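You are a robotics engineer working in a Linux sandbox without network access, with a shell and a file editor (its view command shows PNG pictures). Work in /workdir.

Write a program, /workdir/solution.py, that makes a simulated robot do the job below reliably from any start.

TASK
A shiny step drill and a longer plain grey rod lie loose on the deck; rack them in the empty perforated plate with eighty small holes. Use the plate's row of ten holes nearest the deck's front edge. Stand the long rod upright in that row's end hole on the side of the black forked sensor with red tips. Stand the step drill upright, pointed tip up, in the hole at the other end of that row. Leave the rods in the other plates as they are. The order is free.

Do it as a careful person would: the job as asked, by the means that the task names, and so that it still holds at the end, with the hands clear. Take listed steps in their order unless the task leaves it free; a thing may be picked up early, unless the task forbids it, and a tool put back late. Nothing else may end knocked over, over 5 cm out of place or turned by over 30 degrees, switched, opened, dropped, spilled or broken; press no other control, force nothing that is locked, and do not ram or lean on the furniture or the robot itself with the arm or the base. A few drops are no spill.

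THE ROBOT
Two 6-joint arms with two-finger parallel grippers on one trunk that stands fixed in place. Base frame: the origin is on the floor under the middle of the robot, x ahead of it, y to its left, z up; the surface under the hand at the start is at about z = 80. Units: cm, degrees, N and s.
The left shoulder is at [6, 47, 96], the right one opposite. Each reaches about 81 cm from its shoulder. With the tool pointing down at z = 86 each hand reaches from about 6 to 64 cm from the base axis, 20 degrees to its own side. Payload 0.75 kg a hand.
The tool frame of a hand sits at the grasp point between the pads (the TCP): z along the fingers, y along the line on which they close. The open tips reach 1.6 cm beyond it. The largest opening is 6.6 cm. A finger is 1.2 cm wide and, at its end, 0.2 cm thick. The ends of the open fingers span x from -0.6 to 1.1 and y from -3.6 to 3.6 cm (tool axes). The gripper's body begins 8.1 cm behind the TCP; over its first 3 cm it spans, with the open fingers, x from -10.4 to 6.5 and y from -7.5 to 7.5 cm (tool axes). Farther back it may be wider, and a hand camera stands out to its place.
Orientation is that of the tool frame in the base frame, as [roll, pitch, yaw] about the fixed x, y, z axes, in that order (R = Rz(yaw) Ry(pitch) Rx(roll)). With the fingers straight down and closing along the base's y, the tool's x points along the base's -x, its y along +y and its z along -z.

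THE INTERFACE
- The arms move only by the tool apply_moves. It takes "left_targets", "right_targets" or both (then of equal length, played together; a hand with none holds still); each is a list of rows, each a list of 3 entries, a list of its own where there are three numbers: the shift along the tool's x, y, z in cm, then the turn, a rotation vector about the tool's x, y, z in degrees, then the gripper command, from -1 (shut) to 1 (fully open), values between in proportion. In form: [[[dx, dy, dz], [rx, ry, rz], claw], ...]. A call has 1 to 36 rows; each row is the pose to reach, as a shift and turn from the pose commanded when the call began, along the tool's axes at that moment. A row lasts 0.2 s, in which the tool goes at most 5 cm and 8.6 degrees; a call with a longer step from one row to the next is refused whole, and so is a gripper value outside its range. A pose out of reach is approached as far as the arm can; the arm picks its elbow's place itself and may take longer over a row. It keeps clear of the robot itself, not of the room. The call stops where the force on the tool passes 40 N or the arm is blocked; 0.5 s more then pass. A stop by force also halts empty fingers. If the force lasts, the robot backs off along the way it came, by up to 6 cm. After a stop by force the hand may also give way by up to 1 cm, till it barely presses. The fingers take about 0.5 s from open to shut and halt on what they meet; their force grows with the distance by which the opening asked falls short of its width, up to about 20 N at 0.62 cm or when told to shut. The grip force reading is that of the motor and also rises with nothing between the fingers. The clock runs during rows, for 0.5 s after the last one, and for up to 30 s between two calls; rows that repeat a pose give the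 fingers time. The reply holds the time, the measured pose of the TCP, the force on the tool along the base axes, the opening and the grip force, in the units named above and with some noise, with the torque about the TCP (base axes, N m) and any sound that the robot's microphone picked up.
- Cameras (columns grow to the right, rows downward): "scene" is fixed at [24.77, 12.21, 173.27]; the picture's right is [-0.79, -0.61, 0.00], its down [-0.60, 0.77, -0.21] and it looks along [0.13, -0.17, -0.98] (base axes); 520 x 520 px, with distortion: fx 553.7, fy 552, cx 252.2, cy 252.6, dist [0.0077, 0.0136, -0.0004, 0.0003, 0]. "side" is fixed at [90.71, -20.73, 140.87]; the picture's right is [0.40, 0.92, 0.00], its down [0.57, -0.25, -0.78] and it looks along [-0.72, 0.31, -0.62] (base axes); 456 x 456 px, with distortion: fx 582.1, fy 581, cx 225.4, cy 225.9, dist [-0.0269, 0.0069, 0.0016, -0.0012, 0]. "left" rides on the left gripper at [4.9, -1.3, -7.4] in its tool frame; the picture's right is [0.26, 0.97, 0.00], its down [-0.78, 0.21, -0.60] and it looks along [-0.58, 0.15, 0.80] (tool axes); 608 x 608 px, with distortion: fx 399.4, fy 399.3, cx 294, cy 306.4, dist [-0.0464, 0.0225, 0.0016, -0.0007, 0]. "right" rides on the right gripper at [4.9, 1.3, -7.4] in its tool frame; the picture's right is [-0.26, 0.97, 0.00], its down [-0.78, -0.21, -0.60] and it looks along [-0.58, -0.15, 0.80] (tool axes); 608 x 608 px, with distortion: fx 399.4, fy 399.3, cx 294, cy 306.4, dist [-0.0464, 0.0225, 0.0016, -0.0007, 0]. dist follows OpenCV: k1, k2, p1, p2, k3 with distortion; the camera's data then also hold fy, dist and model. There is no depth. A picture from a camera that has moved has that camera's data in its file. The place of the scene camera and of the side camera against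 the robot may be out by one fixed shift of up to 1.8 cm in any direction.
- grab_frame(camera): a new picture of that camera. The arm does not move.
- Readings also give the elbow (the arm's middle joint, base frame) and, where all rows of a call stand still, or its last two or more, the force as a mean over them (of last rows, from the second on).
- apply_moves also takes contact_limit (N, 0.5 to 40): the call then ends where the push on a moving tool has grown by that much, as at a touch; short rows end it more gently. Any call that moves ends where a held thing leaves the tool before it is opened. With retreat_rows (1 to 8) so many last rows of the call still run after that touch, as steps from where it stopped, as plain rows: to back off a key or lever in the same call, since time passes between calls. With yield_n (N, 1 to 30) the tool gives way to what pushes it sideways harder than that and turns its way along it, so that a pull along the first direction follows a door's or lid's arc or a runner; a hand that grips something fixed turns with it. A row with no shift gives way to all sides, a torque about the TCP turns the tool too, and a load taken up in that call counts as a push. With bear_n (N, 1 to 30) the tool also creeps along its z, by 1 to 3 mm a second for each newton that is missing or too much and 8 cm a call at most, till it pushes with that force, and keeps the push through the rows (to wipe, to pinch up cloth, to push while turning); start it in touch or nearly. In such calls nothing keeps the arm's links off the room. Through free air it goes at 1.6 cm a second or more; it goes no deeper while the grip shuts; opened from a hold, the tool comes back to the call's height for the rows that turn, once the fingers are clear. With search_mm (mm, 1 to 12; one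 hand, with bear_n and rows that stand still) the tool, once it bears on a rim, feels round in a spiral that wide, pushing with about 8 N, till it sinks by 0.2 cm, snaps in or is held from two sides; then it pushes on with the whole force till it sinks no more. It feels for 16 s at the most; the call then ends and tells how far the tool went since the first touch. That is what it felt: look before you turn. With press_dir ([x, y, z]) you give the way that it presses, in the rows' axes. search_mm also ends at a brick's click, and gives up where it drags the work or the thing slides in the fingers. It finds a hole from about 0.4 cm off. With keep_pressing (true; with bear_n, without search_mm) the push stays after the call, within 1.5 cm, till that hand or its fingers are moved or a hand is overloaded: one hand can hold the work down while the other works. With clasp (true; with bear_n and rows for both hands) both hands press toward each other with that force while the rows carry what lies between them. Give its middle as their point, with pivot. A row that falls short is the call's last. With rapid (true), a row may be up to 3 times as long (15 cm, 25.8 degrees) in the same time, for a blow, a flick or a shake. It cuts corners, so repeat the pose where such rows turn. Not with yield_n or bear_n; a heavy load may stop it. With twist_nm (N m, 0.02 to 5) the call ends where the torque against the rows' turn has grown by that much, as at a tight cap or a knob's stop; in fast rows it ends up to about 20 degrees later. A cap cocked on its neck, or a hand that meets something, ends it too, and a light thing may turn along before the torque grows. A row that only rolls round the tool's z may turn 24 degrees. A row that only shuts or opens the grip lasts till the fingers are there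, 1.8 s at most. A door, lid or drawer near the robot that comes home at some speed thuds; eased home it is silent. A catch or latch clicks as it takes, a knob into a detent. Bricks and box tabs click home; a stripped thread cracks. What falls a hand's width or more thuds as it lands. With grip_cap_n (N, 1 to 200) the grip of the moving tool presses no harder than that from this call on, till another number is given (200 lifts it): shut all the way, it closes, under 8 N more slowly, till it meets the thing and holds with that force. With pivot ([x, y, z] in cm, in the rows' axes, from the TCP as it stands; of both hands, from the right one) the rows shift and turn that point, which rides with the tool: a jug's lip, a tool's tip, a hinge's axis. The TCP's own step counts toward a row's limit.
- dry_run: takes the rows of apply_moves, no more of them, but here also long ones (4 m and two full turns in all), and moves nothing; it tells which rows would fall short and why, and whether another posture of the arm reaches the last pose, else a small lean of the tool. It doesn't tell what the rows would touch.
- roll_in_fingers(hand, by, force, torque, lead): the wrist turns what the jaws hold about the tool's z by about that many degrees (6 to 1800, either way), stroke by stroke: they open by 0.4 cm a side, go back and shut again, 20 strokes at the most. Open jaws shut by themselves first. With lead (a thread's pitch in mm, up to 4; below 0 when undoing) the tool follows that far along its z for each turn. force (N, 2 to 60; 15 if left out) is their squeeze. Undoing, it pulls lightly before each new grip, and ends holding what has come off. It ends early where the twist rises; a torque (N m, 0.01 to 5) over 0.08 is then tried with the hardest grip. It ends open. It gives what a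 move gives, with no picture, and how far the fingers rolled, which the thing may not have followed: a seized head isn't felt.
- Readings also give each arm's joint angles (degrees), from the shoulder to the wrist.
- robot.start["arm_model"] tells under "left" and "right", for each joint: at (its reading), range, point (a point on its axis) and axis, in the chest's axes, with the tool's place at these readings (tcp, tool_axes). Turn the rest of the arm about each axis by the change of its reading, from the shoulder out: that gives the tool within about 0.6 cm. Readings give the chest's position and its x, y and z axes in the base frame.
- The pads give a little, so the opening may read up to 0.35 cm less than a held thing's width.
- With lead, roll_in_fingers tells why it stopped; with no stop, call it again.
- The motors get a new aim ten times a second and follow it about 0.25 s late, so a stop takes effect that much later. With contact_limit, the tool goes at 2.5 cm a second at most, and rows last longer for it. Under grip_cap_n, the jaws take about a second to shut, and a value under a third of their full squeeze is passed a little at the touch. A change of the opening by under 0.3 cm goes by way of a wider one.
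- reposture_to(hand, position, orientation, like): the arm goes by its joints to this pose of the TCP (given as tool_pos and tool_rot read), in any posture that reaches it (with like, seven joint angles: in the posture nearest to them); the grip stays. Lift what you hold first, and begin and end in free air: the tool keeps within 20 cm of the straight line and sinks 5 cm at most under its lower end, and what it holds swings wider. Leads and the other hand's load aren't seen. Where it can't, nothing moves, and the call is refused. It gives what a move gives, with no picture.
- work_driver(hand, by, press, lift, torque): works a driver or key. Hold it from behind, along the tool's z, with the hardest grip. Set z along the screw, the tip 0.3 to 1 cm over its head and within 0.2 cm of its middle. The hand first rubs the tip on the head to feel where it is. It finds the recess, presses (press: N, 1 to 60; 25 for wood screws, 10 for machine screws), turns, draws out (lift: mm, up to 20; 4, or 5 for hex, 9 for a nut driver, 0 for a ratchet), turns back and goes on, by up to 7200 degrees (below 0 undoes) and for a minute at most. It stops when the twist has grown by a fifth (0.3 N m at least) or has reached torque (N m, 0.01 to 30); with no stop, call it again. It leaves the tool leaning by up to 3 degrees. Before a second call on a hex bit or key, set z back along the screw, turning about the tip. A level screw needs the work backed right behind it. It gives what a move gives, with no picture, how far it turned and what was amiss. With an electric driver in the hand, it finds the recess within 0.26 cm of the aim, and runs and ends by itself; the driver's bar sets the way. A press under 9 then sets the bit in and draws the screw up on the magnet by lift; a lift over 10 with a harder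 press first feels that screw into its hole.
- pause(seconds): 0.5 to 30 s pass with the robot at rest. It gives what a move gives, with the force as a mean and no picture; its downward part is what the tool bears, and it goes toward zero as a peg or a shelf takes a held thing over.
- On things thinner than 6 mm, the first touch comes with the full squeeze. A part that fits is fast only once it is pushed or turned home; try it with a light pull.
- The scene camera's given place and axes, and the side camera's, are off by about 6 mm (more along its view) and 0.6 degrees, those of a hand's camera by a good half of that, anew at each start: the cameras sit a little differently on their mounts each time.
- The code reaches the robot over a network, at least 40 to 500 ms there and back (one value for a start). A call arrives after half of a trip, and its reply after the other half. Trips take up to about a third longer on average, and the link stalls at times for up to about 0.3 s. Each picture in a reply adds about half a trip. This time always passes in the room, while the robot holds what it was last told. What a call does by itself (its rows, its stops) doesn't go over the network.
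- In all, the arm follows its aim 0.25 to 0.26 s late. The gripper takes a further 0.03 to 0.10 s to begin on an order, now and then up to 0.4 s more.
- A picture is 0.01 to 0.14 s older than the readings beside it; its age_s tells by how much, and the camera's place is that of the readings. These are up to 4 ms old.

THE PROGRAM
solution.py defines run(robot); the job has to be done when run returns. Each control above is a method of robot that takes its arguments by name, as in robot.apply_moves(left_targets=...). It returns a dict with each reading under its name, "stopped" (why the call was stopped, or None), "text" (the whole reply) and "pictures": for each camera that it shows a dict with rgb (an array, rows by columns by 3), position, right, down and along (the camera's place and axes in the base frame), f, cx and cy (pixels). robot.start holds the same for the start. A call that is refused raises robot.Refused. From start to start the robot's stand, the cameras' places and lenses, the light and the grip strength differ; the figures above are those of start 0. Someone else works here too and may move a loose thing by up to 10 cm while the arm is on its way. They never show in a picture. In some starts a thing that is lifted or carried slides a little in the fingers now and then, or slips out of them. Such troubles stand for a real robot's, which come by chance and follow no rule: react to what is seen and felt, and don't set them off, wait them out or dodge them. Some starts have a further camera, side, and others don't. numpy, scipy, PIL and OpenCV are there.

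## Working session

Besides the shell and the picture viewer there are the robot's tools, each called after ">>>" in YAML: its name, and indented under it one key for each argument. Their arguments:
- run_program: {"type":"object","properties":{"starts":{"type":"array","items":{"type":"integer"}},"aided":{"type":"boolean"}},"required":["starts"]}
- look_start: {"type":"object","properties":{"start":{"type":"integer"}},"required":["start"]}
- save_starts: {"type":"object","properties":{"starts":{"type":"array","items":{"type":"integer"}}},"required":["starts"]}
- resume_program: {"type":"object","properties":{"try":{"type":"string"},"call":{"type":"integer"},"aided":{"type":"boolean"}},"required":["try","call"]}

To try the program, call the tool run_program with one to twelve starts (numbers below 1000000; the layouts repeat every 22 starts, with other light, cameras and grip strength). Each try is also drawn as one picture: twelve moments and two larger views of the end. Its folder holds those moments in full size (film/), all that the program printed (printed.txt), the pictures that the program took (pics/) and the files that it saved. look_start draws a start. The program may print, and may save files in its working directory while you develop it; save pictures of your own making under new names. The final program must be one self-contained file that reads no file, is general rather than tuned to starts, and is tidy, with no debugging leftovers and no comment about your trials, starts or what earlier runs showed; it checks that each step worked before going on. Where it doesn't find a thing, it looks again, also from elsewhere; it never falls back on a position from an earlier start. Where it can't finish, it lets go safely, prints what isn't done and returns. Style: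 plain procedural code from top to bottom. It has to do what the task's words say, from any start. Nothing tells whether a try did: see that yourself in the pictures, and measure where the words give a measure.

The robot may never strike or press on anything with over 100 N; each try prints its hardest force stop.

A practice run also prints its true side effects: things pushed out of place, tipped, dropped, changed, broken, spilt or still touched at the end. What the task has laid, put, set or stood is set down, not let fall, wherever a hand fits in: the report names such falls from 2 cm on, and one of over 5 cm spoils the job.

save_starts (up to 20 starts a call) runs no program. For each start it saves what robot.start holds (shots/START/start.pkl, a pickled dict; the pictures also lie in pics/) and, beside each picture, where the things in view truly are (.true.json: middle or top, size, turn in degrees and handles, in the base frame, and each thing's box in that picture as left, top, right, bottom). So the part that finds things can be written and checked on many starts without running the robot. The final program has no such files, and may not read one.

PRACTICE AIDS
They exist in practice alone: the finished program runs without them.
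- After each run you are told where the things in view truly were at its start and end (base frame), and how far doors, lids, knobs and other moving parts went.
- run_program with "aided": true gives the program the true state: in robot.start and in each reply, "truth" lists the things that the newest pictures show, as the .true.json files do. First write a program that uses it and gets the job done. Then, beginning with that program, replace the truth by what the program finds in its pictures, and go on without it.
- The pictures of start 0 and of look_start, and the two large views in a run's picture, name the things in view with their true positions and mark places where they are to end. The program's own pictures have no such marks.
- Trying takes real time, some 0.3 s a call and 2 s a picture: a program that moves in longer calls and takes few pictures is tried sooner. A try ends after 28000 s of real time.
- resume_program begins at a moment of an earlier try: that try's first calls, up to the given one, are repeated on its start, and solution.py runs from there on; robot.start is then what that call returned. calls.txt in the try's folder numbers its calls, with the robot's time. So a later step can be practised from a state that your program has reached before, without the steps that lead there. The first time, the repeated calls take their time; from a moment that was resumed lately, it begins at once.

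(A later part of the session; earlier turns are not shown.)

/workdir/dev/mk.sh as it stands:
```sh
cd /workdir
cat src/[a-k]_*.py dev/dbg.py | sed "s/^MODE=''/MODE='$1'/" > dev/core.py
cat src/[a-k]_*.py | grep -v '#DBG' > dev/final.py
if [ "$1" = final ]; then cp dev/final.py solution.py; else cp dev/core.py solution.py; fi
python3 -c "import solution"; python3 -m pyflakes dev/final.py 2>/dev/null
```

```bash
cd /workdir && sed -n 330,700p dev/final.py
```

```text
GRID = np.array([(i, j) for i in range(8) for j in range(10)])


def hole_at(plate, cells):
    """Top of the holes (row from the front, column from the right)."""
    return plate["corner"] + (np.asarray(cells, float) * PITCH) @ plate["axes"][:2]


def end_hole(plate, side):
    return hole_at(plate, (0, 9 if side == "left" else 0))


def dark_ovals(cam):
    """Rows of column, row, short and long diameter of the dark oval spots."""
    grey = cv2.GaussianBlur(cam["grey"], (0, 0), 0.6)
    found = []
    for level in (0.42, 0.56, 0.72):
        for size in (61, 15):
            ground = cv2.morphologyEx(grey, cv2.MORPH_CLOSE, np.ones((size, size), np.uint8))
            for outline in cv2.findContours((grey < level * ground).astype(np.uint8),
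                                            cv2.RETR_LIST, cv2.CHAIN_APPROX_NONE)[0]:
                area = -cv2.contourArea(outline, True)
                if not 10 <= len(outline) <= 260 or area < 8 or not in_view(cam, outline, 0).all():
                    continue
                (u, v), (w, h), _ = cv2.fitEllipse(outline)
                if 0.9 < area / (np.pi * w * h / 4 + 1e-9) < 1.06 and cv2.arcLength(outline, True) < 2.0 * (w + h) + 2:
                    same = [f for f in found if abs(f[0] - u) < 0.4 * w and abs(f[1] - v) < 0.4 * w]
                    if all(h > 1.25 * f[3] for f in same):
                        found = [f for f in found if f not in same] + [(u, v, w + 1, h + 1)]
    return np.array(found).reshape(-1, 4)


def lattices(cam, ovals):
    """Groups of ovals that lie on a square grid of the plate's pitch: (cells, pixels) of each."""
    if len(ovals) < 10:
        return []
    flat = on_level(cam, ovals[:, :2], PLATE_Z)
    size = ovals[:, 3] / cam["K"][0, 0] * ((flat - cam["at"]) @ cam["axes"][2])
    keep = (size > 0.7) & (size < 2.3)
    ovals, flat = ovals[keep], flat[keep, :2]
    groups, used = [], np.zeros(len(flat), bool)
    tree = cKDTree(flat)
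    for seed in np.argsort(-ovals[:, 2]):
        d = flat - flat[seed]
        n = np.linalg.norm(d, axis=1) / PITCH[0]
        near = [k for k in np.argsort(n)[1:9] if 0.6 < n[k] < 1.5]
        if used[seed] or len(near) < 3:
            continue
        ahead, aside = (d[max(near, key=lambda k: abs(d[k, c]) / n[k])] for c in (0, 1))
        if abs(unit(ahead)[0]) < 0.85 or abs(unit(aside)[1]) < 0.85:
            continue
        cells, queue = {(0, 0): seed}, [((0, 0), ahead * np.sign(ahead[0]), aside * np.sign(aside[1]))]
        while queue:
            (i, j), ahead, aside = queue.pop(0)
            for di, dj in ((1, 0), (-1, 0), (0, 1), (0, -1)):
                miss, k = tree.query(flat[cells[i, j]] + di * ahead + dj * aside)
                if (i + di, j + dj) not in cells and miss < 0.2 * PITCH[0] and k not in cells.values():
                    cells[i + di, j + dj] = k
                    step = flat[k] - flat[cells[i, j]]
                    queue.append(((i + di, j + dj), (ahead + step * di) / 2 if di else ahead,
                                  (aside + step * dj) / 2 if dj else aside))
        members = list(cells.values())
        if len(cells) >= 10 and np.ptp(list(cells), axis=0).min() >= 2:
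            used[members] = True
            groups.append((np.array(list(cells)), ovals[members, :2]))
    return groups


def spot_pixels(cam, holes):
    """Where the dark middles of holes show; the chamfer and perspective pull them toward the camera."""
    d = holes - cam["at"]
    level = np.linalg.norm(d[:, :2], axis=1) + 1e-6
    hidden = 0.08 * level / np.maximum(-d[:, 2], 1.0)
    pull = (hidden + np.minimum(hidden, 0.08)) / 2 + 0.36 * level / (d * d).sum(1)
    return project(cam, holes - (pull / level)[:, None] * d * [1, 1, 0])


def fit_camera(cam, holes, pixels):
    def misses(change):
        return np.r_[(spot_pixels(shifted(cam, change), holes) - pixels).ravel(), change * 0.02]
    rough = least_squares(misses, np.zeros(6), loss="soft_l1", f_scale=1.0)
    return shifted(cam, least_squares(misses, rough.x, loss="cauchy", f_scale=0.4).x)


def hole_likeness(cam, plate, cells):
    """For each cell how much darker its middle is than the ring round it (0 to 1); NaN where it can't be seen."""
    corners = np.array([(i, j) for i in (-0.5, 0, 0.5) for j in (-0.5, 0, 0.5) if i or j])
    middle = spot_pixels(cam, hole_at(plate, cells))
    around = project(cam, hole_at(plate, cells[:, None] + corners))
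    rim = np.sort(sample(cam["grey"], around), axis=1)[:, 1]
    likeness = np.clip(1 - (sample(cam["grey"], middle) + 12) / (rim + 12), 0, 0.5) * 2
    seen = in_view(cam, around).all(1) & (sample(cam["covered"], around).sum(1) < 1.5)
    return np.where(seen, likeness, np.nan)


def placements(cam, plate, cells, pixels):
    """The camera's true pose for each way the 8 by 10 holes can cover a lattice, with its evidence."""
    cells = cells - np.round(cells.mean(0) - [3.5, 4.5]).astype(int)
    slide = (hole_at(plate, cells) - on_level(cam, pixels, PLATE_Z)).mean(0)
    fitted = fit_camera(dict(cam, at=cam["at"] + slide), hole_at(plate, cells), pixels)
    wide = np.array([(i, j) for i in range(-4, 12) for j in range(-5, 15)])
    evidence = np.nan_to_num(hole_likeness(fitted, plate, wide) - 0.4).reshape(16, 20)
    return [(evidence[i:i + 8, j:j + 10].sum(),
             dict(fitted, at=fitted["at"] - hole_at(plate, (i - 4, j - 5)) + plate["corner"]))
            for i in range(9) for j in range(11)]


def located(cam, plate, doubt):
    """The camera with its pose measured against the plate, or None; doubt is that of its given place."""
    ovals = dark_ovals(cam)
    options = [(score - (np.linalg.norm(option["at"] - cam["at"]) / doubt) ** 2 / 2, option)
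               for cells, pixels in sorted(lattices(cam, ovals), key=lambda g: -len(g[0]))[:3]
               for score, option in placements(cam, plate, cells, pixels)]
    if not options:
        return None
    score, best = max(options, key=lambda option: option[0])
    rival = max(s for s, option in options if np.linalg.norm(option["at"] - best["at"]) > 1.2)
    if score < 4 or score - rival < 1.5:
        return None
    holes = hole_at(plate, GRID)
    for reach in (3.0, 1.5):
        miss, k = cKDTree(ovals[:, :2]).query(spot_pixels(best, holes))
        matched = miss < reach
        if matched.sum() < 10:
            return None
        best = fit_camera(best, holes[matched], ovals[k[matched], :2])
    return best


def plate_as_seen(cam, true_cam, plate):
    """The plate's pose in the base frame if the camera's given pose is believed."""
    flat = on_level(cam, project(true_cam, hole_at(plate, GRID[:30])), PLATE_Z)
    yaw = np.clip(bearing(flat[9::10].mean(0) - flat[0::10].mean(0)) - 90, -SKEW, SKEW)
    seen = {"corner": np.zeros(3), "axes": turn([0, 0, yaw]).T}
    return dict(seen, corner=(flat - hole_at(seen, GRID[:30])).mean(0))


def empty_plate(cam):
    """The plate within reach whose holes are all open, as far as this picture shows them; else None."""
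    model = {"corner": np.array([0, 0, PLATE_Z]), "axes": np.eye(3)}
    for cells, pixels in lattices(cam, dark_ovals(cam)):
        if len(cells) >= 28:
            options = sorted(placements(cam, model, cells, pixels), key=lambda option: -option[0])
            (score, true_cam), (rival, _) = options[:2]
            likeness = hole_likeness(true_cam, model, GRID)
            plate = plate_as_seen(cam, true_cam, model)
            if (likeness <= 0.3).sum() <= 1 and score - rival > 2.0 and plate["corner"][0] < 70:
                return plate
    return None


# ---------------------------------------------------------------- a rod seen by the hand cameras

def side_frame(cam, foot, axis):
    """Unit vectors across the rod as the camera sees it and from the rod toward the camera."""
    toward = cam["at"] - foot
    toward = unit(toward - (toward @ axis) * axis)
    return np.cross(axis, toward), toward


def edge_strength(cam, points, outward, step):
    """How much the picture changes across each point, from 0 to 1; most where it is brighter outside."""
    rise = sample(cam["grey"], project(cam, points + step * outward)) - sample(cam["grey"], project(cam, points - step * outward))
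    rise = np.where(rise > 0, rise, -0.6 * rise)
    return rise / (rise + 12) * in_view(cam, project(cam, points))


def pixel_size(cam, point):
    return float((point - cam["at"]) @ cam["axes"][2] / cam["K"][0, 0])


def find_flanks(cam, foot, axis, span, reach, widths=(1.0,)):
    """The rod's two outline edges in one picture: rays to the edge points, their sides and weights."""
    across = side_frame(cam, foot, axis)[0]
    s = np.arange(span[0], span[1], 0.1)
    centres = foot + s[:, None] * axis
    pixel = pixel_size(cam, centres.mean(0))
    step = pixel / 2
    n = int((max(reach) + RADIUS * max(widths)) / step) + 8
    u = np.arange(-n, n + 1) * step
    points = centres[:, None] + u[None, :, None] * across
    strength = {side: edge_strength(cam, points, side * across, 0.9 * pixel) for side in (-1, 1)}
    low, high = (np.linspace(-r, r, 2 * int(min(r / step, 20)) + 1) for r in reach)
    low, high, width = (g.ravel() for g in np.meshgrid(low, high, widths))
    line = low[:, None] + (high - low)[:, None] * np.linspace(0, 1, len(s))
    columns = {side: np.round((line + side * RADIUS * width[:, None]) / step).astype(int) + n for side in (-1, 1)}
    rows = np.arange(len(s))
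    score = sum(np.sqrt(strength[side][rows, columns[side]].mean(1)) for side in (-1, 1))
    best = np.argmax(score - 0.04 * ((low / reach[0]) ** 2 + (high / reach[1]) ** 2))
    found, sides, weights = [], [], []
    for side in (-1, 1):
        window = columns[side][best][:, None] + np.arange(-3, 4)
        values = strength[side][rows[:, None], window]
        peak = np.clip(values.argmax(1), 1, 5)
        a, b, c = (values[rows, peak + k] for k in (-1, 0, 1))
        offset = u[window[rows, peak]] + step * np.clip((c - a) / (2 * np.maximum(2 * b - a - c, 1e-3)), -1, 1)
        found.append(unit(centres + offset[:, None] * across - cam["at"]))
        sides.append(np.full(len(s), side))
        weights.append(np.clip((b - 0.25) / 0.45, 0, 1) * (b >= np.maximum(a, c)))
    return {"cam": cam, "rays": np.concatenate(found), "sides": np.concatenate(sides), "weights": np.concatenate(weights),
            "pixel": pixel, "clear": np.mean(weights), "weaker side": np.mean(weights, axis=1).min()}


SLIDES = np.linspace(-2.0, 2.0, 201)


def flat_end(cam, end, inward, ground):
    """For each slide inward: how clearly the rim of a flat end shows there, less any edge on the shaft behind it."""
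    across, toward = side_frame(cam, end, inward)
    angles = np.radians(np.arange(-54, 55, 6))[:, None]
    facing = np.sign((cam["at"] - end) @ inward)
    middles = end + (SLIDES[0] + 0.02 * np.arange(len(SLIDES) + 80))[:, None] * inward
    rims = middles[:, None] + (RADIUS - 0.02) * (np.sin(angles) * across + facing * np.cos(angles) * toward)
    strength = edge_strength(cam, rims, -inward, 1.1 * pixel_size(cam, end)).mean(1) * (middles[:, 2] > ground)
    behind = np.lib.stride_tricks.sliding_window_view(strength[20:], 61).max(1)
    return strength[:len(SLIDES)] - 0.7 * behind


def flute_picture(cam, foot, axis, longer=0, wider=0):
    """The glints on the drill's flutes, on a grid along and across them."""
    s, u = 4.2 + 0.02 * np.arange(-longer, 200 + longer), 0.04 * np.arange(-7 - wider, 8 + wider)
    points = foot + s[:, None, None] * axis + u[:, None] * side_frame(cam, foot, axis)[0]
    picture = np.log(sample(cam["grey"], project(cam, points)) + 10)
    return picture - cv2.blur(picture, (1, 41))


def same_flutes(cam, foot, axis, flutes):
    """For each slide: how well the drill's flutes match their last picture."""
    return cv2.matchTemplate(flute_picture(cam, foot, axis, len(SLIDES) // 2, 3), flutes, cv2.TM_CCOEFF_NORMED).max(1)


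def find_ends(hold, views, foot, axis, ground):
    """The foot slid along the axis to where the views show the piece's ends, and whether they show them well."""
    cues = [flat_end(view, foot, axis, ground + 0.4) for view in views if foot[2] > ground + 0.9]
    if hold["kind"] == "rod":
        cues += [flat_end(view, foot + LENGTH["rod"] * axis, -axis, ground)[::-1] for view in views]
    elif "flutes" in hold:
        cues.append(same_flutes(views[0], foot, axis, hold["flutes"]))
    score = sum((np.max([np.roll(cue, k) - 0.01 * abs(k) for k in range(-10, 11)], axis=0) for cue in cues), 0 * SLIDES)
    best = np.argmax(score - 0.12 * np.abs(SLIDES))
    return foot + SLIDES[best] * axis, score[best] > 0.4


def fit_axis(flanks, foot, axis, span, doubt):
    """The axis that both outline edges touch in every picture; doubt (cm) ties it to the given one."""
    a = unit(np.cross(axis, flanks[0]["cam"]["at"] - foot))
    plane = np.array([a, np.cross(axis, a)])

    def line(x):
        low = foot + x[:2] @ plane
        return low, unit(foot + span[1] * axis + x[2:4] @ plane - low)

    def misses(x):
        low, along = line(x)
        out = [x[:4] / doubt, x[4:] / 0.25]
        for f, blur in zip(flanks, x[4:]):
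            beside = unit(np.cross(f["rays"], along)) @ (f["cam"]["at"] - low)
            out.append(0.7 * f["weights"] * ((beside - f["sides"] * RADIUS) / f["pixel"] - f["sides"] * blur))
        return np.concatenate(out)
    rough = least_squares(misses, np.zeros(4 + len(flanks)))
    return line(least_squares(misses, rough.x, loss="soft_l1", f_scale=0.4).x)


def measure_rod(hold, views, foot, axis, grip, ground):
    """A held piece, from the holder's view and perhaps the watcher's, starting from a guess of it."""
    for reaches, widths in ((((0.6, 0.4), (1.1, 0.6)), np.linspace(0.88, 1.12, 9)),
                            (((0.1, 0.1), (0.15, 0.15)), (0.97, 1.0, 1.03))):
        first = 0.2 + max(ground - foot[2], 0)
        span = (first, max(first + 1.2, min((grip - foot) @ axis - 1.0, 4.2)))
        flanks = [find_flanks(view, foot, axis, span, reach, widths if view is views[0] else (1.0,))
                  for view, reach in zip(views, reaches)]
        foot, axis = fit_axis(flanks, foot, axis, span, 0.4)
        end, ends_seen = find_ends(hold, views, foot, axis, ground)
        foot = end if ends_seen else foot
    return {"foot": foot, "axis": axis, "free": (grip - foot) @ axis, "ends seen": ends_seen,
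            "clear": min(min(f["clear"], 1.5 * f["weaker side"]) for f in flanks)}


# ---------------------------------------------------------------- room for the hands

def hull_points():
    boxes = [(-1.2, 1.6, 4.4, -4, -1.5), (-2.7, 2.7, 5.5, -7.5, -4), (-2.2, 2.2, 7.5, -10, -7.5),
             (2.7, 6.5, 2.8, -10, -7.3), (-10.4, 0, 2.8, -15, -9.9), (-3.5, 3.5, 3.5, -22, -10)]
    return np.array([(x, y, z) for x0, x1, half, z0, z1 in boxes
                     for x in np.linspace(x0, x1, 4) for y in np.linspace(-half, half, 7) for z in np.linspace(z0, z1, 4)])


HULL = hull_points()
TIPS = np.array([(0.3, y, z) for y in (-3.6, 0, 3.6) for z in (0, 1.6)])


def headroom(plate, p, R):
    """Least height of the gripper's body over the robot's stand, the deck, the machine and its guard."""
    points = p + HULL @ R.T
    ahead, aside, _ = plate["axes"] @ (points - plate["corner"]).T
    ground = np.select([(ahead > -9.5) & (aside < -4.0), ahead > -5, ahead > -7.5, ahead > -13, points[:, 0] < 18],
                       [GUARD_Z, PLATE_Z, 86.0, DECK_Z + 1.2, 83.0], DECK_Z)
    return float((points[:, 2] - ground).min())


def apart(first, second):
    """Least distance between two grippers at these poses."""
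    a, b = (p + np.r_[HULL, TIPS] @ R.T for p, R in (first, second))
    return float(cKDTree(a).query(b)[0].min())


def easy(hand, p, R, elbow, wrist):
    """Whether the arm reaches a pose without being stretched out or having its wrist straight."""
    q = inverse(hand, p, R)
    return q is not None and q[2] > elbow and q[4] > wrist


def picking(point, toward, lean):
    """The pose that grips a lying rod at point, the fingers leaning along it, camera on top."""
    R = leaning(bearing(toward) + 180, -lean)
    return point - R @ GRIP_POINT, R


def can_pick(hand, plate, point, toward, lean):
    p, R = picking(np.r_[point[:2], DECK_Z + RADIUS], toward, lean)
    return headroom(plate, p, R) > 1.0 and easy(hand, p, R, 48, 14) and easy(hand, p + 11 * UP, R, 28, 14)


def racking(hole, azimuth, height, tip=0):
    """The pose that holds a rod upright, or tipped forward, with its grip so high above the hole."""
    R = leaning(azimuth, 90 - PICK_LEAN - tip)
    return hole + height * UP - R @ GRIP_POINT, R


def watching(hand, target, azimuth, lean, distance):
    """The pose whose camera sees the target just beyond the finger tips."""
    R = leaning(azimuth, lean)
    return target - distance * R @ unit([0, 0, 3] - LENS[hand]) - R @ LENS[hand], R


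def stations(hand, plate):
    """The holding hand's azimuth at its hole and a pose for the other hand to watch from the side."""
    hole, other = end_hole(plate, hand), OTHER[hand]
    for elbow, azimuth in product((49, 30), bearing(plate["axes"][0]) + np.array(APPROACHES[hand])):
        poses = [racking(hole, azimuth, height, TIP) for height in (2.5, 5.5, 8)]
        if not all(easy(hand, p, R, elbow, 20) for p, R in poses):
            continue
        poses += [(poses[2][0] - back * heading(azimuth), poses[2][1]) for back in (6, 12, 20)]
        for angle in (65, 58, 72, 50, 43):
            for lean, distance in ((40, 24), (42, 26), (45, 29), (48, 32)):
                watch = watching(other, hole + 1.5 * UP, azimuth + SIDE[hand] * angle, lean, distance)
                if (easy(other, *watch, 30, 20) and headroom(plate, *watch) > 2.5
                        and min(apart(watch, held) for held in poses) > 4.0):
                    return azimuth, watch
    return None, None


# ---------------------------------------------------------------- looking for things

def park(hand):
    """Back and to the side, fingers down."""
    p = np.array([28, 32 * SIDE[hand], 108.0])
    if np.linalg.norm(pose(hand)[0] - p) > 3:
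        travel(hand, p, leaning(-20 * SIDE[hand], 0), 3.5)


def go_to_any(hand, poses):
    """To the first of these poses that is easy to reach; tells whether there was one."""
    for p, R in poses:
        if easy(hand, p, R, 28, 14):
            park(OTHER[hand])
            set_claw(hand, 6.6)
            travel(hand, p, R, 3.5)
            return True
    return False
```

```bash
cd /workdir && sed -n 700,1081p dev/final.py
```

```text
    return False


def views_of_machine():
    """Pictures that may show the plate: the first ones, then new ones from elsewhere."""
    first = S["robot"].start["pictures"]
    fixed = [name for name in ("scene", "side") if name in first]
    for name in fixed + list(OTHER):
        yield camera_of(first[name])
    for hand in OTHER:
        park(hand)
    for name in fixed:
        yield look(name)
    for hand, spots in (("right", (-2, -9, -16, -24)), ("left", (5, 12, 19, 26))):
        for y in spots:
            poses = (watching(hand, np.array([62, y, PLATE_Z]), -SIDE[hand] * azimuth, lean, 38)
                     for lean, azimuth in product((12, 24), (0, 20, 40)))
            if go_to_any(hand, poses):
                yield look(hand)
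        park(hand)


def red_tips_side(cams, plate):
    """The side of the plate on which the sensor's red tips show, or None."""
    votes = {"left": 0, "right": 0}
    for cam in cams:
        rgb = cam["rgb"].astype(float)
        red = (rgb[..., 0] > 1.45 * rgb[..., 1:].max(-1) + 12).astype(np.uint8)
        _, _, stats, middles = cv2.connectedComponentsWithStats(red)
        for middle in middles[1:][stats[1:, cv2.CC_STAT_AREA] >= 12]:
            ahead, aside, _ = plate["axes"] @ (on_level(cam, middle, PLATE_Z - HOLE_DEPTH)[0] - hole_at(plate, (3.5, 4.5)))
            if abs(ahead) < 13 and 11 < abs(aside) < 27:
                votes["left" if aside > 0 else "right"] += 1
    side = max(votes, key=votes.get)
    return side if votes[side] >= votes[OTHER[side]] + 2 else None


def find_plate():
    """The empty plate and the side of it that the sensor is on; None for what isn't found."""
    cams, plate, side = [], None, None
    for cam in views_of_machine():
        cams.append(cam)
        plate = plate or empty_plate(cam)
        side = plate and red_tips_side(cams, plate)
        if side:
            break
    return plate, side


def look_closer(plate):
    """Corrects the plate's place by a near view: a hand's camera is placed more truly than a fixed one."""
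    for hand in OTHER:
        watch = stations(OTHER[hand], plate)[1]
        if watch and go_to_any(hand, [watch]):
            cam = look(hand)
            true = located(cam, plate, 2.5)
            if true:
                plate["corner"] = plate["corner"] - 0.8 * (true["at"] - cam["at"]) * [1, 1, 0]
                return


def lying(kind, hand, plate):
    set_claw(hand, 6.6)
    return find_bar(kind, look(hand), plate)


def search_deck(kind, hand, plate, first):
    """Looks down on the deck from one place after another, with this hand and then the other."""
    middle = hole_at(plate, (0, 4.5))[1]
    places = list(product((hand, OTHER[hand]), (31, 38, 24), (9, 20, -2, 31, -13, -24)))
    for seeker, x, aside in places[first:] + places[:first]:
        spot = np.array([x, middle + SIDE[hand] * aside, DECK_Z + 22])
        poses = (picking(spot, heading(-SIDE[seeker] * azimuth), lean) for azimuth, lean in product((0, 25, 50), (30, 42)))
        bar = go_to_any(seeker, poses) and lying(kind, seeker, plate)
        if bar:
            return bar
    return None


# ---------------------------------------------------------------- picking up and laying down

def holding(hand):
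    return S[hand]["claw"] == -1 and 0.5 < gap(hand) < 1.4


def touch_deck(hand, z):
    """Down till the fingers touch, at about z; the push that ends it lies above the joints' friction."""
    for limit in (11, 15):
        nudge(hand, (z - 3.6 - pose(hand)[0][2]) * UP, speed=0.25, contact_limit=limit)
        if pose(hand)[0][2] < z + 0.9:
            break


def pick_up(kind, hand, plate, middle, toward, lean, offset):
    """Grips the piece so far toward one end from its middle and lifts it; tells whether it is held."""
    set_claw(hand, 6.6)
    height, lowest = 11, 4
    for _ in range(9):
        p, R = picking(middle + offset * toward, toward, lean)
        travel(hand, p + height * UP, R)
        bar = lying(kind, hand, plate)
        if bar is None and height < 11:
            height, lowest = 11, min(lowest + 2.5, 11)
            continue
        if bar is None or (kind == "drill" and offset and bar["to_foot"] @ toward < 0):
            return False
        along = bar["to_foot"] * np.sign(bar["to_foot"] @ toward)
        moved = np.linalg.norm(bar["middle"] - middle) + 8 * np.linalg.norm(along - toward)
        middle, toward = bar["middle"], along
        if height == lowest and moved < 2:
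            break
        if moved > 4 and not can_pick(hand, plate, middle + offset * toward, toward, lean):
            return False
        height = 11 if moved > 6 else lowest
    else:
        return False
    p, R = picking(middle + offset * toward, toward, lean)
    set_claw(hand, 3.6)
    if not travel(hand, p + 2.0 * UP, R, 1.2):
        return False
    touch_deck(hand, p[2])
    set_claw(hand, 0)
    if not holding(hand):
        set_claw(hand, 3.6)
    nudge(hand, 11 * UP, speed=1.2)
    return holding(hand)


def resting_place(plate, hand):
    """A place on the deck in front of this hand's hole."""
    return (end_hole(plate, hand) - 24.5 * plate["axes"][0]) * [1, 1, 0] + (DECK_Z + RADIUS) * UP


def lay_down(hand, point, toward, lean):
    """Lays what the hand holds on the deck and lifts the open fingers."""
    p, R = picking(point, toward, lean)
    for height, speed in ((12, 2.5), (4, 1.2)):
        if holding(hand):
            travel(hand, p + height * UP, R, speed)
    if holding(hand):
        touch_deck(hand, p[2])
    set_claw(hand, 3.0)
    nudge(hand, 12 * UP)
    set_claw(hand, 6.6)


def lay_better(kind, hand, plate, bar):
    """Moves a piece that lies awkwardly to where this hand can take it; tells whether that could be tried."""
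    place = resting_place(plate, hand)
    for mover, lean, sign, angle in product((hand, OTHER[hand]), (18, 30, 6, 42), (1, -1), (10, -10, 30, -30)):
        ahead = heading(SIDE[hand] * angle)
        if (can_pick(hand, plate, place, ahead, PICK_LEAN)
                and can_pick(mover, plate, bar["middle"], sign * bar["to_foot"], lean)
                and can_pick(mover, plate, place, (sign if kind == "drill" else 1) * ahead, lean)):
            park(OTHER[mover])
            if pick_up(kind, mover, plate, bar["middle"], sign * bar["to_foot"], lean, 0):
                lay_down(mover, place, (sign if kind == "drill" else 1) * ahead, lean)
            return True
    return False


def measure_hold(kind, hand):
    """How the piece sits in the fingers, or None if it sits badly for racking."""
    cam, (p, R) = look(hand), pose(hand)
    axis = R @ leaning(0, 90 - PICK_LEAN).T @ UP
    grips = [p + R @ (GRIP_POINT + [0, aside, 0]) for aside in (0, -0.5, 0.5)]
    rod = max((measure_rod({"kind": kind}, [cam], grip - FOOT_TO_GRIP[kind] * axis, axis, grip, DECK_Z) for grip in grips),
              key=lambda rod: rod["clear"] + 0.2 * rod["ends seen"])
    if rod["clear"] > 0.35 and rod["ends seen"] and 3.9 < rod["free"] < 6.1:
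        return dict(in_camera(cam, rod), kind=kind)
    return None


def in_camera(cam, rod):
    """A held piece in the axes of the holder's camera, where it stays while the hand moves."""
    return {"foot": cam["axes"] @ (rod["foot"] - cam["at"]), "axis": cam["axes"] @ rod["axis"], "free": rod["free"],
            "flutes": flute_picture(cam, rod["foot"], rod["axis"])}


# ---------------------------------------------------------------- racking

def true_view(hand, plate, hold=None):
    """The hand's picture with the camera's true pose, told by the plate in it or in the last one that showed it."""
    cam, arm = look(hand), S[hand]
    if hold:
        ends = project(cam, cam["at"] + (hold["foot"] + np.outer([0.5, 8], hold["axis"])) @ cam["axes"])
        cv2.line(cam["covered"], *map(tuple, ends.astype(int).tolist()), 1, 54)
    known = arm["error"] is not None
    guess = shifted(cam, arm["error"]) if known else cam
    true = located(guess, plate, 0.5 if known else 2.0)
    if true:
        arm["error"] = np.r_[turn_of(true["axes"].T @ cam["axes"]), true["at"] - cam["at"]]
    return dict(true or guess, given=cam)


def true_point(hand, view, offset):
    """Where a point of the tool truly is, by the true pose of its camera."""
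    p, R = pose(hand)
    return view["at"] + (p + R @ offset - view["given"]["at"]) @ view["given"]["axes"].T @ view["axes"]


def sight(hand, plate, hold):
    """The held piece over the plate, as both hands' cameras show it, or else as it was last measured."""
    own, side = true_view(hand, plate, hold), true_view(OTHER[hand], plate)
    foot, axis = own["at"] + hold["foot"] @ own["axes"], hold["axis"] @ own["axes"]
    rod = measure_rod(hold, [own, side], foot, axis, true_point(hand, own, GRIP_POINT), PLATE_Z)
    sure = rod["clear"] > 0.3 and rod["ends seen"] and S[OTHER[hand]]["error"] is not None
    if sure:
        foot, axis = rod["foot"], rod["axis"]
        hold.update(in_camera(own, rod))
    return {"foot": foot, "axis": axis, "grip": foot + hold["free"] * axis, "sure": sure,
            "tcp": true_point(hand, own, np.zeros(3))}


def come_down_to(hand, shift, rotvec):
    """A small move that ends on the way down, so that each joint trails its command alike each time."""
    J = forward(hand, joints(hand))[2]
    rising = np.linalg.solve(J, [0, 0, 1.0, 0, 0, 0])
    sense = np.r_[1, np.sign(J[2, 1]), np.sign(rising[2:])]
    goal, detour = np.r_[shift, rotvec], J @ (0.7 * rising + SLACK * sense)
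    n = int(np.clip(max(np.linalg.norm(rotvec) / 3, np.linalg.norm(shift)), 3, 20))
    way = [(goal + detour) * k / n for k in range(1, n + 1)]
    way += [goal + detour * part for part in (1, 0.85, 0.7, 0.55, 0.4, 0.28, 0.17, 0.08, 0)]
    play(hand, [(step[:3], step[3:]) for step in way])


def line_up(hand, plate, hole, azimuth, hold):
    """Brings the foot just over the hole, tipped so that its low edge goes in first; the piece, or None."""
    aim = hole - 0.05 * heading(azimuth) + 0.04 * heading(azimuth + 90 * SIDE[hand]) - hold["drift"]
    tipped, unsure = turn(TIP * heading(azimuth + 90)) @ UP, 0
    for step in range(10):
        rod = sight(hand, plate, hold)
        unsure += not rod["sure"]
        if not holding(hand) or unsure > 3:
            return None
        if not rod["sure"]:
            come_down_to(hand, 0.5 * UP + 0.6 * heading(azimuth + 90 * (-1) ** step), np.zeros(3))
            continue
        miss, twist = aim - rod["foot"], np.degrees(np.cross(rod["axis"], tipped))
        off = np.linalg.norm(miss[:2])
        if off < 0.06 + 0.005 * step and np.linalg.norm(twist) < 2.2 and -0.9 < miss[2] < 0:
            return rod
        if off < 0.2 and miss[2] > 0.2:
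            return rod
        if joints(hand)[2] < 31:
            twist[2] -= 4 * SIDE[hand]
        height, gain = (0.55, 0.7) if off < 0.45 and np.linalg.norm(twist) < 4 else (1.9, 1.0)
        shift = miss + height * UP + (turn(twist) - np.eye(3)) @ (rod["tcp"] - rod["foot"])
        come_down_to(hand, shift * [gain, gain, 0.9], gain * twist)
    return None


def enter(hand, plate, hole, hold, above):
    """Lowers the foot onto the hole and bears on it lightly; the piece if its foot has gone in, else None."""
    nudge(hand, min(PLATE_Z - 0.35 - above["foot"][2], -0.2) * UP, speed=0.3)
    depths, stiff = [], pose(hand)[1][:, 1]
    while holding(hand):
        rod = sight(hand, plate, hold)
        depths.append(PLATE_Z - rod["foot"][2])
        miss = (hole - rod["foot"]) * [1, 1, 0]
        if len(depths) == 1:
            hold["drift"] = (hold["drift"] + np.clip(rod["foot"] - above["foot"], -0.2, 0.2) * [1, 1, 0]) / 2
        if np.linalg.norm(miss) > 0.17 + 0.15 * max(depths[-1], 0):
            break
        if depths[-1] > 0.35:
            return rod
        if len(depths) > 2 and depths[-1] < depths[-2] + 0.08:
            break
        nudge(hand, 0.6 * miss + 1.4 * (depths[-1] < 0.15) * (miss @ stiff) * stiff - 0.4 * UP, speed=0.12)
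    return None


def sink(hand, plate, hole, hold, rod):
    """Rights the piece by bringing the grip over the hole on the way down; tells whether it is well in."""
    depth, stalls = PLATE_Z - rod["foot"][2], 0
    for _ in range(12):
        miss = (hole - rod["grip"]) * [1, 1, 0]
        aside = np.clip(0.7 * miss, -0.25, 0.25) * (np.linalg.norm(miss) > 0.08)
        nudge(hand, aside - np.clip(HOLE_DEPTH + 0.1 - depth, 0.3, 0.55) * UP, speed=0.15)
        rod = sight(hand, plate, hold)
        reached = PLATE_Z - rod["foot"][2]
        stalls, depth = stalls + 1 if reached < depth + 0.12 else 0, reached
        if depth > HOLE_DEPTH - 0.15 or stalls > (1 if depth > HOLE_DEPTH - 0.5 else 2) or not holding(hand):
            break
    return depth > 1.5


def stands(hand, plate, hole):
    """Whether both hands' cameras show an upright piece in the hole."""
    views = [true_view(name, plate) for name in (hand, OTHER[hand])]
    clear = [find_flanks(view, hole, UP, (0.3, 2.0), (0.1, 0.15))["clear"] for view in views]
    return min(clear) > 0.3 and np.mean(clear) > 0.5


def approach(hand, plate, azimuth, watch, hold):
    """Counts the holes from where the plate's edges show, hovers before the hole and brings in the watcher."""
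    hole, other = end_hole(plate, hand), OTHER[hand]
    S[hand]["error"] = S[other]["error"] = None
    park(other)
    for back, inward in ((12, 5), (9.5, 4), (14, 6.5)):
        if S[hand]["error"] is None and holding(hand):
            place = hole - [back, inward * SIDE[hand], 0]
            travel(hand, *racking(place, -10 * SIDE[hand], hold["free"] + 4.5, 10))
            true_view(hand, plate, hold)
    if S[hand]["error"] is None or not holding(hand):
        return False
    set_claw(other, 6.6)
    return (travel(hand, *racking(hole - 4.5 * heading(azimuth), azimuth, hold["free"] + 3.5, 8), 1.5)
            and travel(other, *watch))


def stand_in_hole(hand, plate, azimuth, watch, hold):
    """Carries the held piece to its hole, stands it there and lets go; tells whether it stands."""
    hole = end_hole(plate, hand)
    p, R = racking(hole, azimuth, hold["free"] + 3.2)
    if not travel(hand, p - 20 * heading(azimuth) - UP, R) or not holding(hand):
        return False
    rod, done, hold["drift"] = None, False, 0.05 * heading(azimuth)
    for _ in range(6):
        if rod is None and not approach(hand, plate, azimuth, watch, hold):
            break
        rod = line_up(hand, plate, hole, azimuth, hold)
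        entered = rod and enter(hand, plate, hole, hold, rod)
        if entered and sink(hand, plate, hole, hold, entered) and holding(hand):
            set_claw(hand, 3.0)
        if not holding(hand):
            set_claw(hand, 4.0)
            nudge(hand, 4.5 * UP - 6 * heading(azimuth), speed=0.8)
            done = stands(hand, plate, hole)
            break
        nudge(hand, (4.5 if entered else 2.2) * UP, speed=0.5)
    here, R = pose(hand)
    travel(hand, (here - 9 * heading(azimuth)) * [1, 1, 0] + (p[2] + 4) * UP, R)
    park(OTHER[hand])
    return done


# ---------------------------------------------------------------- the job

def rack(kind, hand, plate):
    """Racks one piece in the end hole on this hand's side; returns what went wrong, or None."""
    azimuth, watch = stations(hand, plate)
    if watch is None:
        return "its hole is out of reach"
    offset = LENGTH[kind] / 2 - FOOT_TO_GRIP[kind]
    for attempt in range(15):
        bar = search_deck(kind, hand, plate, attempt // 4)
        if bar is None:
            return "it is seen neither on the deck nor in its hole"
        ends = [bar["to_foot"]] if kind == "drill" else sorted([bar["to_foot"], -bar["to_foot"]], key=lambda v: -v[0])
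        ends = [v for v in ends if can_pick(hand, plate, bar["middle"] + offset * v, v, PICK_LEAN)]
        if not ends:
            if not lay_better(kind, hand, plate, bar):
                return "it lies where no hand can take it"
            continue
        park(OTHER[hand])
        if pick_up(kind, hand, plate, bar["middle"], ends[0], PICK_LEAN, offset):
            hold = measure_hold(kind, hand)
            if hold and stand_in_hole(hand, plate, azimuth, watch, hold):
                return None
            put_back(hand, plate)
    return "it would not go into its hole"


def put_back(hand, plate):
    if holding(hand):
        lay_down(hand, resting_place(plate, hand), heading(10 * SIDE[hand]), PICK_LEAN)


def run(robot):
    S.update(robot=robot, now=robot.start)
    read_arm_models(robot.start)
    plate, side = find_plate()
    if side is None:
        print("Nothing is racked: the", "sensor" if plate else "empty plate", "was not found.")
        return
    look_closer(plate)
    for kind, hand in (("drill", OTHER[side]), ("rod", side)):
        trouble = rack(kind, hand, plate)
        print(f"The {kind} is not racked: {trouble}." if trouble else f"The {kind} stands in its hole.")
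    for hand in OTHER:
        park(hand)
```

```bash
cd /workdir && ls runs/030_start210 | head; cat dev/dbg.py; sed -n 1,60p runs/030_start207/notes.txt | cut -c1-220; sed -n 1,50p runs/030_start207/calls.txt | cut -c1-200
```

```text
calls.txt
film
film.png
log.pkl
notes.txt
pics
printed.txt
solution.py
start.pkl

import pickle, time
np.set_printoptions(precision=2,suppress=True,linewidth=170)
LOG=[]
class Spy:
    def __init__(s,r): s.r=r; s.start=r.start; s.Refused=r.Refused
    def __getattr__(s,n):
        f=getattr(s.r,n)
        def g(**k):
            r=f(**k)
            LOG.append((n,k,{a:b for a,b in r.items() if a not in ('pictures','text')})); return r
        return g
NOTES=[]
def note(text,hand=None):
    r=S['now']
    if hand: text+=' | %s F%s gap %s q%s'%(r[hand+'_tool_pos'],np.round(r[hand+'_wrist_force']).astype(int),r[hand+'_finger_gap'],np.round(joints(hand)).astype(int))
    NOTES.append('%3d %5.1f %s'%(len(LOG),r['clock'],' '.join(text.replace('array','').split()))); open('notes.txt','a').write(NOTES[-1]+'\n')
def note_rod(hand,rod,own,side):
    fw=heading(S['az']); A=np.array([fw,np.cross(UP,fw),UP])
    note('  foot %s lean %s free %.2f clear %.2f %s n%s/%s m%.0f/%.0f elbow %.0f'%(A@(rod['foot']-S['hole']),np.round(np.degrees(A@rod['axis'])[:2],1),rod['free'],rod['clear'],S.pop('dbg',''),own.get('matched'),side.get('matched'),own.get('margin',-1),side.get('margin',-1),joints(hand)[2]))
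def dump():
    pickle.dump(LOG,open('log.pkl','wb')); pickle.dump(dict(S['robot'].start),open('start.pkl','wb'))
MODE=''
def scramble(plate):
    if 'scramble' not in MODE: return
    rng=np.random.default_rng(int(abs(sum(S['robot'].start['left_tool_pos']))*100))
    y0=hole_at(plate,(0,4.5))[1]; other=None
    for kind,hand in (('drill','right'),('rod','left')):
        bar=search_deck(kind,hand,plate,0)
        if not bar: continue
        if other is None: other=np.array([30.6,y0+9.4,80.5])
        for _ in range(400):
            mover=rng.choice(['left','right']); sign=rng.choice([1,-1]); v=heading(rng.uniform(-180,180)); lean=18
            m=np.array([rng.uniform(27,39),y0+rng.uniform(-17,17),DECK_Z+RADIUS]); off=LENGTH[kind]/2-FOOT_TO_GRIP[kind]
            if np.linalg.norm(m-other)<13: continue
            foot=v*sign
            if any(can_pick(hand,plate,m+off*e,e,PICK_LEAN) for e in ([foot] if kind=='drill' else [v,-v])): continue
            if can_pick(mover,plate,bar['middle'],sign*bar['to_foot'],lean) and can_pick(mover,plate,m,v,lean): break
        else: continue
        note('scramble %s by %s to %s foot %.0f'%(kind,mover,m,bearing(foot)))
        park(OTHER[mover])
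        if pick_up(kind,mover,plate,bar['middle'],sign*bar['to_foot'],lean,0): lay_down(mover,m,v,lean)
        other=m
    note('scrambled')
  0   0.0 view [ 27.71 5.61 174.49] [56.32 -6.69 89. ] left cells 80 open 80 shut 0 margin 8.0
  0   0.0 plate (([56.32, -6.69, 89. ]), 1.2) left
  4   8.4 closer left (([-0.09, 0.45, -0.44]), 76, np.float64(4.9))
  8  18.4 drill az -15 bar (([29.81, -6.17, 80.54]), -3)
 10  20.5 pick look 11 (([30.36, -7.39, 80.01]), -4, 'L8.0 f7.5')
 12  22.4 pick look 4 (([31.04, -8.22, 80.13]), -5, 'L7.9 f6.9')
 15  28.6 touch 0.15 | [29.51, -7.98, 81.14] F[-2 -3 1] gap 3.55 q[ 71 30 103 -41 47 -75]
 16  30.2 shut | [29.46, -7.96, 81.13] F[-2 -5 0] gap 1.0 q[ 71 30 103 -41 47 -75]
 17  33.0 STOP stopped in row 11 (right hand): the held thing left the tool; the commanded pose is now the measured one | [29.4, -8.2, 90.32] F[0 2 5] gap 0.0 q[ 71 20 99 -34 60 -87]
 17  33.0 lifted | [29.4, -8.2, 90.32] F[0 2 5] gap 0.0 q[ 71 20 99 -34 60 -87]
 21  37.5 drill az -15 bar (([29.04, -6.34, 80.73]), -11)
 24  40.7 pick look 11 (([29.43, -7.48, 79.86]), -12, 'L7.9 f6.7')
 26  42.6 pick look 4 (([30.1 , -8.34, 80.04]), -13, 'L7.9 f6.4')
 29  48.6 touch 0.13 | [28.65, -7.99, 81.03] F[-3 -1 12] gap 3.5 q[ 73 32 100 -40 52 -68]
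 30  50.3 shut | [28.64, -7.86, 80.96] F[-2 0 11] gap 1.0 q[ 73 32 100 -40 52 -68]
 31  52.9 STOP stopped in row 10 (right hand): the held thing left the tool; the commanded pose is now the measured one | [28.52, -8.32, 87.94] F[1 4 6] gap 0.0 q[ 73 24 97 -34 62 -78]
 31  52.9 lifted | [28.52, -8.32, 87.94] F[1 4 6] gap 0.0 q[ 73 24 97 -34 62 -78]
 35  57.7 drill az -15 bar (([28.7 , -7.64, 80.54]), -12)
 38  60.9 pick look 11 (([29.13, -8.82, 80.01]), -14, 'L8.0 f7.4')
 40  62.8 pick look 4 (([29.79, -9.7 , 80.04]), -14, 'L7.9 f6.8')
 43  68.8 touch 0.10 | [28.39, -9.11, 81.0] F[-3 0 12] gap 3.52 q[ 73 31 103 -39 52 -67]
 44  70.5 shut | [28.38, -8.97, 80.95] F[-2 1 10] gap 1.0 q[ 73 31 103 -40 52 -66]
 45  73.4 lifted | [28.19, -9.64, 89.33] F[ 1 -1 -11] gap 1.0 q[ 72 22 98 -33 65 -78]
 46  73.4 hold [4.7 0.02 4.13] [-0.82 -0.01 -0.58] free 5.43 clear 1.00 end -0.02 0.76
 49  81.8 staged | [36.25, -1.51, 98.26] F[ -3 -12 1] gap 1.0 q[ 75 37 69 -62 82 105]
 52  85.1 survey n62 m6.7 [-5.05 -4.26 2.18 0.71 0.55 0.16] | [43.67, -2.17, 98.91] F[ 9 18 -4] gap 1.0 q[ 62 28 78 -49 52 75]
 55  92.5 hover | [51.55, -5.78, 99.49] F[-12 -19 -3] gap 1.0 q[ 56 42 53 -51 72 82]
 57  92.5 foot [-3.76 0.4 5.2 ] lean [-1.8 3.5] free 5.69 clear 0.84 end 0.00 1.88 n23/76 m7/5 elbow 53
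 60  96.5 foot [-0.19 -0.04 2.49] lean [ 5.4 -0.2] free 5.72 clear 0.98 end 0.00 2.37 n25/76 m6/10 elbow 51
 63 100.2 foot [-0.02 -0.05 0.49] lean [4.1 0.1] free 5.96 clear 0.95 end 0.00 0.92 n31/76 m7/11 elbow 54
 66 103.8 foot [-0.02 -0.04 0.66] lean [4.2 0.1] free 5.79 clear 0.94 end 0.00 0.98 n30/76 m7/11 elbow 53
 69 107.5 foot [-0.09 -0.09 0.12] lean [4.8 0.3] free 5.90 clear 0.97 end 0.00 0.98 n33/75 m7/11 elbow 54
 72 109.3 foot [ 0.04 -0.15 0.06] lean [4.3 0.3] free 5.80 clear 0.98 end 0.00 0.98 n32/75 m7/11 elbow 54
 75 111.8 foot [ 0.1 -0.11 0.06] lean [4.6 0.8] free 5.79 clear 0.97 end 0.00 0.95 n32/75 m7/11 elbow 53
 78 114.0 foot [-0.04 0.02 -1.06] lean [5.5 1.5] free 5.80 clear 0.94 end 0.00 0.94 n36/75 m7/11 elbow 52
 81 116.4 foot [-0.07 0.04 -1.32] lean [5.1 1.5] free 5.81 clear 0.95 end 0.00 0.97 n36/75 m7/10 elbow 53
 81 116.4 sink [0.49 0.08 4.46] depth 1.32 | [55.61, -7.38, 93.3] F[11 16 8] gap 1.0 q[ 50 47 53 -46 63 83]
 84 118.8 foot [-0.04 0.04 -2.01] lean [2.6 0.8] free 5.83 clear 0.89 end 0.00 0.93 n38/75 m7/11 elbow 55
 84 118.8 sink [0.24 0.06 3.81] depth 2.01 | [55.37, -7.45, 92.66] F[10 12 5] gap 1.0 q[ 50 46 55 -47 62 84]
 87 121.2 foot [-0.08 0.03 -2.45] lean [2.8 0.9] free 5.78 clear 0.90 end 0.00 0.96 n40/75 m7/10 elbow 56
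 87 121.2 sink [0.22 0.07 3.32] depth 2.45 | [55.3, -7.44, 92.15] F[13 19 9] gap 1.0 q[ 50 46 56 -47 62 85]
 92 127.9 stands [0.92 1. ]
 98 144.2 rod az -11 bar (([30.24, 10.31, 80.81]), -177)
100 146.3 pick look 11 (([30.39, 10.41, 80.99]), 4, 'L12.1 f1.0')
102 148.2 pick look 4 (([30.57, 10.51, 81.12]), 3, 'L12.3 f0.9')
105 154.9 touch -0.34 | [30.76, 10.26, 81.63] F[-3 8 0] gap 3.6 q[ 68 27 108 -44 44 -76]
106 156.5 shut | [30.71, 10.38, 81.61] F[-2 5 1] gap 1.0 q[ 68 27 108 -43 44 -77]
107 159.8 STOP stopped in row 11 (left hand): the held thing left the tool; the commanded pose is now the measured one | [30.64, 10.54, 91.31] F[ 0 -1 1] gap 0.0 q[ 68 16 102 -34 58 -91]
107 159.8 lifted | [30.64, 10.54, 91.31] F[ 0 -1 1] gap 0.0 q[ 68 16 102 -34 58 -91]
111 164.1 rod az -11 bar (([31.26, 11.46, 80.8 ]), -176)
114 167.3 pick look 11 (([31.5 , 11.46, 80.99]), 4, 'L12.1 f1.0')
116 169.2 pick look 4 (([31.63, 11.55, 81.12]), 4, 'L12.3 f1.0')
119 175.7 touch -0.36 | [31.82, 11.5, 81.62] F[-3 4 2] gap 3.55 q[ 66 26 110 -45 42 -77]
120 177.4 shut | [31.81, 11.47, 81.64] F[-1 0 1] gap 1.0 q[ 66 26 110 -45 42 -77]
121 180.2 lifted | [31.65, 11.78, 91.19] F[ -1 1 -12] gap 1.0 q[ 66 15 105 -35 56 -92]
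122 180.2 hold [ 4.53 -0.19 3.69] [-0.87 0.01 -0.5 ] free 5.04 clear 1.00 end -0.02 1.22
124 188.4 staged | [35.56, 12.06, 97.41] F[ 4 -14 -5] gap 1.0 q[ 68 7 118 -80 48 114]
127 192.2 survey n54 m7.0 [ 2.29 -1.05 -1.75 -0.36 -0.08 -0.37] | [43.33, 3.62, 99.72] F[-8 15 -4] gap 1.0 q[ 61 24 83 -51 50 77]
130 199.8 hover | [51.03, 9.3, 98.23] F[ 3 -4 1] gap 1.0 q[ 50 24 86 -53 38 73]
132 199.8 foot [-5.27 -0.27 3.15] lean [ 7.2 -2.6] free 5.07 clear 0.91 end 0.00 2.79 n64/52 m8/4 elbow 86
1 2.7 s apply_moves
2 6.9 s apply_moves
3 8.4 s apply_moves
4 8.5 s grab_frame
5 12.9 s apply_moves
6 17.2 s apply_moves
7 18.4 s apply_moves
8 18.5 s grab_frame
9 20.5 s apply_moves
10 20.6 s grab_frame
11 22.4 s apply_moves
12 22.5 s grab_frame
13 24.5 s apply_moves
14 25.5 s apply_moves
15 28.6 s apply_moves
16 30.2 s apply_moves
17 33.0 s apply_moves
18 34.9 s apply_moves
19 36.5 s apply_moves
20 37.5 s apply_moves
21 37.6 s grab_frame
22 39.6 s apply_moves
23 40.7 s apply_moves
24 40.8 s grab_frame
25 42.6 s apply_moves
26 42.7 s grab_frame
27 44.7 s apply_moves
28 45.8 s apply_moves
29 48.6 s apply_moves
30 50.3 s apply_moves
31 52.9 s apply_moves
32 54.7 s apply_moves
33 56.5 s apply_moves
34 57.7 s apply_moves
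35 57.8 s grab_frame
36 59.8 s apply_moves
37 60.9 s apply_moves
38 61.0 s grab_frame
39 62.8 s apply_moves
40 62.9 s grab_frame
41 64.8 s apply_moves
42 66.0 s apply_moves
43 68.8 s apply_moves
44 70.5 s apply_moves
45 73.4 s apply_moves
46 73.5 s grab_frame
47 77.9 s apply_moves
48 80.8 s apply_moves
49 81.8 s apply_moves
50 84.0 s apply_moves
```

```bash
cd /workdir && sh dev/mk.sh final && cmp solution.py dev/final.py && grep -n -i -E "dbg|note\(|pickle|open\(|truth|import " solution.py; awk '{ if (length($0) > 125) print FILENAME": "FNR": "length($0) }' solution.py; python3 - <<'E'
import ast,re
src=open('/workdir/solution.py').read()
t=ast.parse(src)
names=[n.name for n in t.body if isinstance(n,ast.FunctionDef)]+[x.id for n in t.body if isinstance(n,ast.Assign) for x in n.targets if isinstance(x,ast.Name)]
print([n for n in names if len(re.findall(r'\b'+n+r'\b',src))<2])
for f in t.body:
    if isinstance(f,ast.FunctionDef):
        used={n.id for n in ast.walk(f) if isinstance(n,ast.Name) and isinstance(n.ctx,ast.Load)}
        un=[a.arg for a in f.args.args if a.arg not in used]+[n.id for n in ast.walk(f) if isinstance(n,ast.Name) and isinstance(n.ctx,ast.Store) and n.id not in used and n.id!='_']
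        if un: print(f.name,un)
for k in sorted(set(re.findall(r'"([a-zA-Z ]+)":',src))):
    if not re.search(r'\["'+k+r'"\]|get\("'+k,src): print('key unused?',k)
E
```

```text
solution.py: 147: 127
solution.py: 493: 130
[]
key unused? drill
key unused? left
```

```bash
cd /workdir && python3 -m pyflakes dev/final.py; echo rc $?; cmp solution.py dev/final.py && echo same; grep -n -i -E "dbg|note\(|pickle|open\(|truth|import " solution.py; sed -n '147p;493p' solution.py; python3 - <<'E'
import ast,builtins,symtable
src=open('/workdir/solution.py').read()
top=symtable.symtable(src,'s','exec')
defined={s.get_name() for s in top.get_symbols() if s.is_assigned() or s.is_imported()}|set(dir(builtins))
def walk(t):
    for s in t.get_symbols():
        if s.is_global() and s.get_name() not in defined: print('undefined',t.get_name(),s.get_name())
    for c in t.get_children(): walk(c)
walk(top); print('checked')
E
grep -n '#DBG' src/*.py | cut -c1-170
```

```text
rc 1
same
2:from itertools import product
4:import cv2
5:import numpy as np
6:from scipy.optimize import least_squares
7:from scipy.spatial import cKDTree
8:from scipy.spatial.transform import Rotation
                 - 0.5 * sum(np.roll(flank, k, 1) for k in (-11, 11)) - 0.3 * sum(np.roll(end, k, 0) for k in (-reach, reach)))
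    rise = sample(cam["grey"], project(cam, points + step * outward)) - sample(cam["grey"], project(cam, points - step * outward))
checked
src/c_deck.py:31:            S.setdefault("sc", {})[tuple(middle.round(1))] = score  #DBG
src/c_deck.py:65:            "level": level, "calm": calm, "fl": np.ptp(flanks), "dk": max(flanks) - deck, "flu": flutes,  #DBG
src/c_deck.py:80:            bar["sc"] = S["sc"][tuple(middle.round(1))]  #DBG
src/d_arm.py:76:    if S["now"]["stopped"] and "contact_limit" not in options: note("STOP " + S["now"]["stopped"][:150], hand)  #DBG
src/e_plate.py:129:    best = dict(best, matched=int(matched.sum()), margin=score - rival)  #DBG
src/e_plate.py:150:            S["dbg"] = "cells %d open %d shut %d margin %.1f" % (len(cells), (likeness > 0.3).sum(), (likeness <= 0.3).sum(), score - rival)  #DBG
src/f_rod.py:90:    S["dbg"] = "end %.2f %.2f" % (SLIDES[best], score[best])  #DBG
src/f_rod.py:126:            "dbg": S["dbg"],  #DBG
src/h_find.py:25:    if "blind" in MODE: fixed = []  #DBG
src/h_find.py:27:        if "blind" in MODE: continue  #DBG
src/h_find.py:64:        note("view %s %s %s %s" % (cam["at"], plate and plate["corner"], side, S.pop("dbg", "")))  #DBG
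src/h_find.py:77:            note("closer %s %s" % (hand, true and (true["at"] - cam["at"], true["matched"], round(true["margin"], 1))))  #DBG
src/i_pick.py:11:        note("touch %.2f" % (pose(hand)[0][2] - z), hand)  #DBG
src/i_pick.py:24:        note("pick look %d %s" % (height, bar and (bar["middle"], round(bearing(bar["to_foot"])), "L%.1f f%.1f" % (bar["length"], bar["flutes"]))))  #DBG
src/i_pick.py:46:    note("shut", hand)  #DBG
src/i_pick.py:50:    note("lifted", hand)  #DBG
src/i_pick.py:80:            note("lay better %s %s %s %s" % (mover, lean, sign, angle))  #DBG
src/i_pick.py:95:    note("hold %s %s free %.2f clear %.2f %s" % (R.T @ (rod["foot"] - p), R.T @ rod["axis"], rod["free"], rod["clear"], rod["dbg"]))  #DBG
src/j_rack.py:13:        S["lock"] = "n%d m%.1f" % (true["matched"], true["margin"])  #DBG
src/j_rack.py:29:    note_rod(hand, rod, own, side)  #DBG
src/j_rack.py:106:        note("sink %s depth %.2f" % (rod["grip"] - hole, depth), hand)  #DBG
src/j_rack.py:116:    note("stands %s" % np.round(clear, 2))  #DBG
src/j_rack.py:130:            note("survey %s %s" % (S.pop("lock", None), S[hand]["error"]), hand)  #DBG
src/j_rack.py:141:    S["hole"], S["az"] = hole, azimuth  #DBG
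src/j_rack.py:145:    note("staged", hand)  #DBG
src/j_rack.py:150:        if rod is None: note("hover", hand)  #DBG
src/k_job.py:11:        note("%s az %.0f bar %s" % (kind, azimuth, bar and (bar["middle"], round(bearing(bar["to_foot"])))))  #DBG
src/k_job.py:31:        note("put back")  #DBG
src/k_job.py:36:    robot = Spy(robot)  #DBG
src/k_job.py:40:    note("plate %s %s" % (plate and (plate["corner"], round(bearing(plate["axes"][0]), 1)), side))  #DBG
src/k_job.py:45:    scramble(plate)  #DBG
src/k_job.py:51:    dump()  #DBG
python3.13: No module named pyflakes
```

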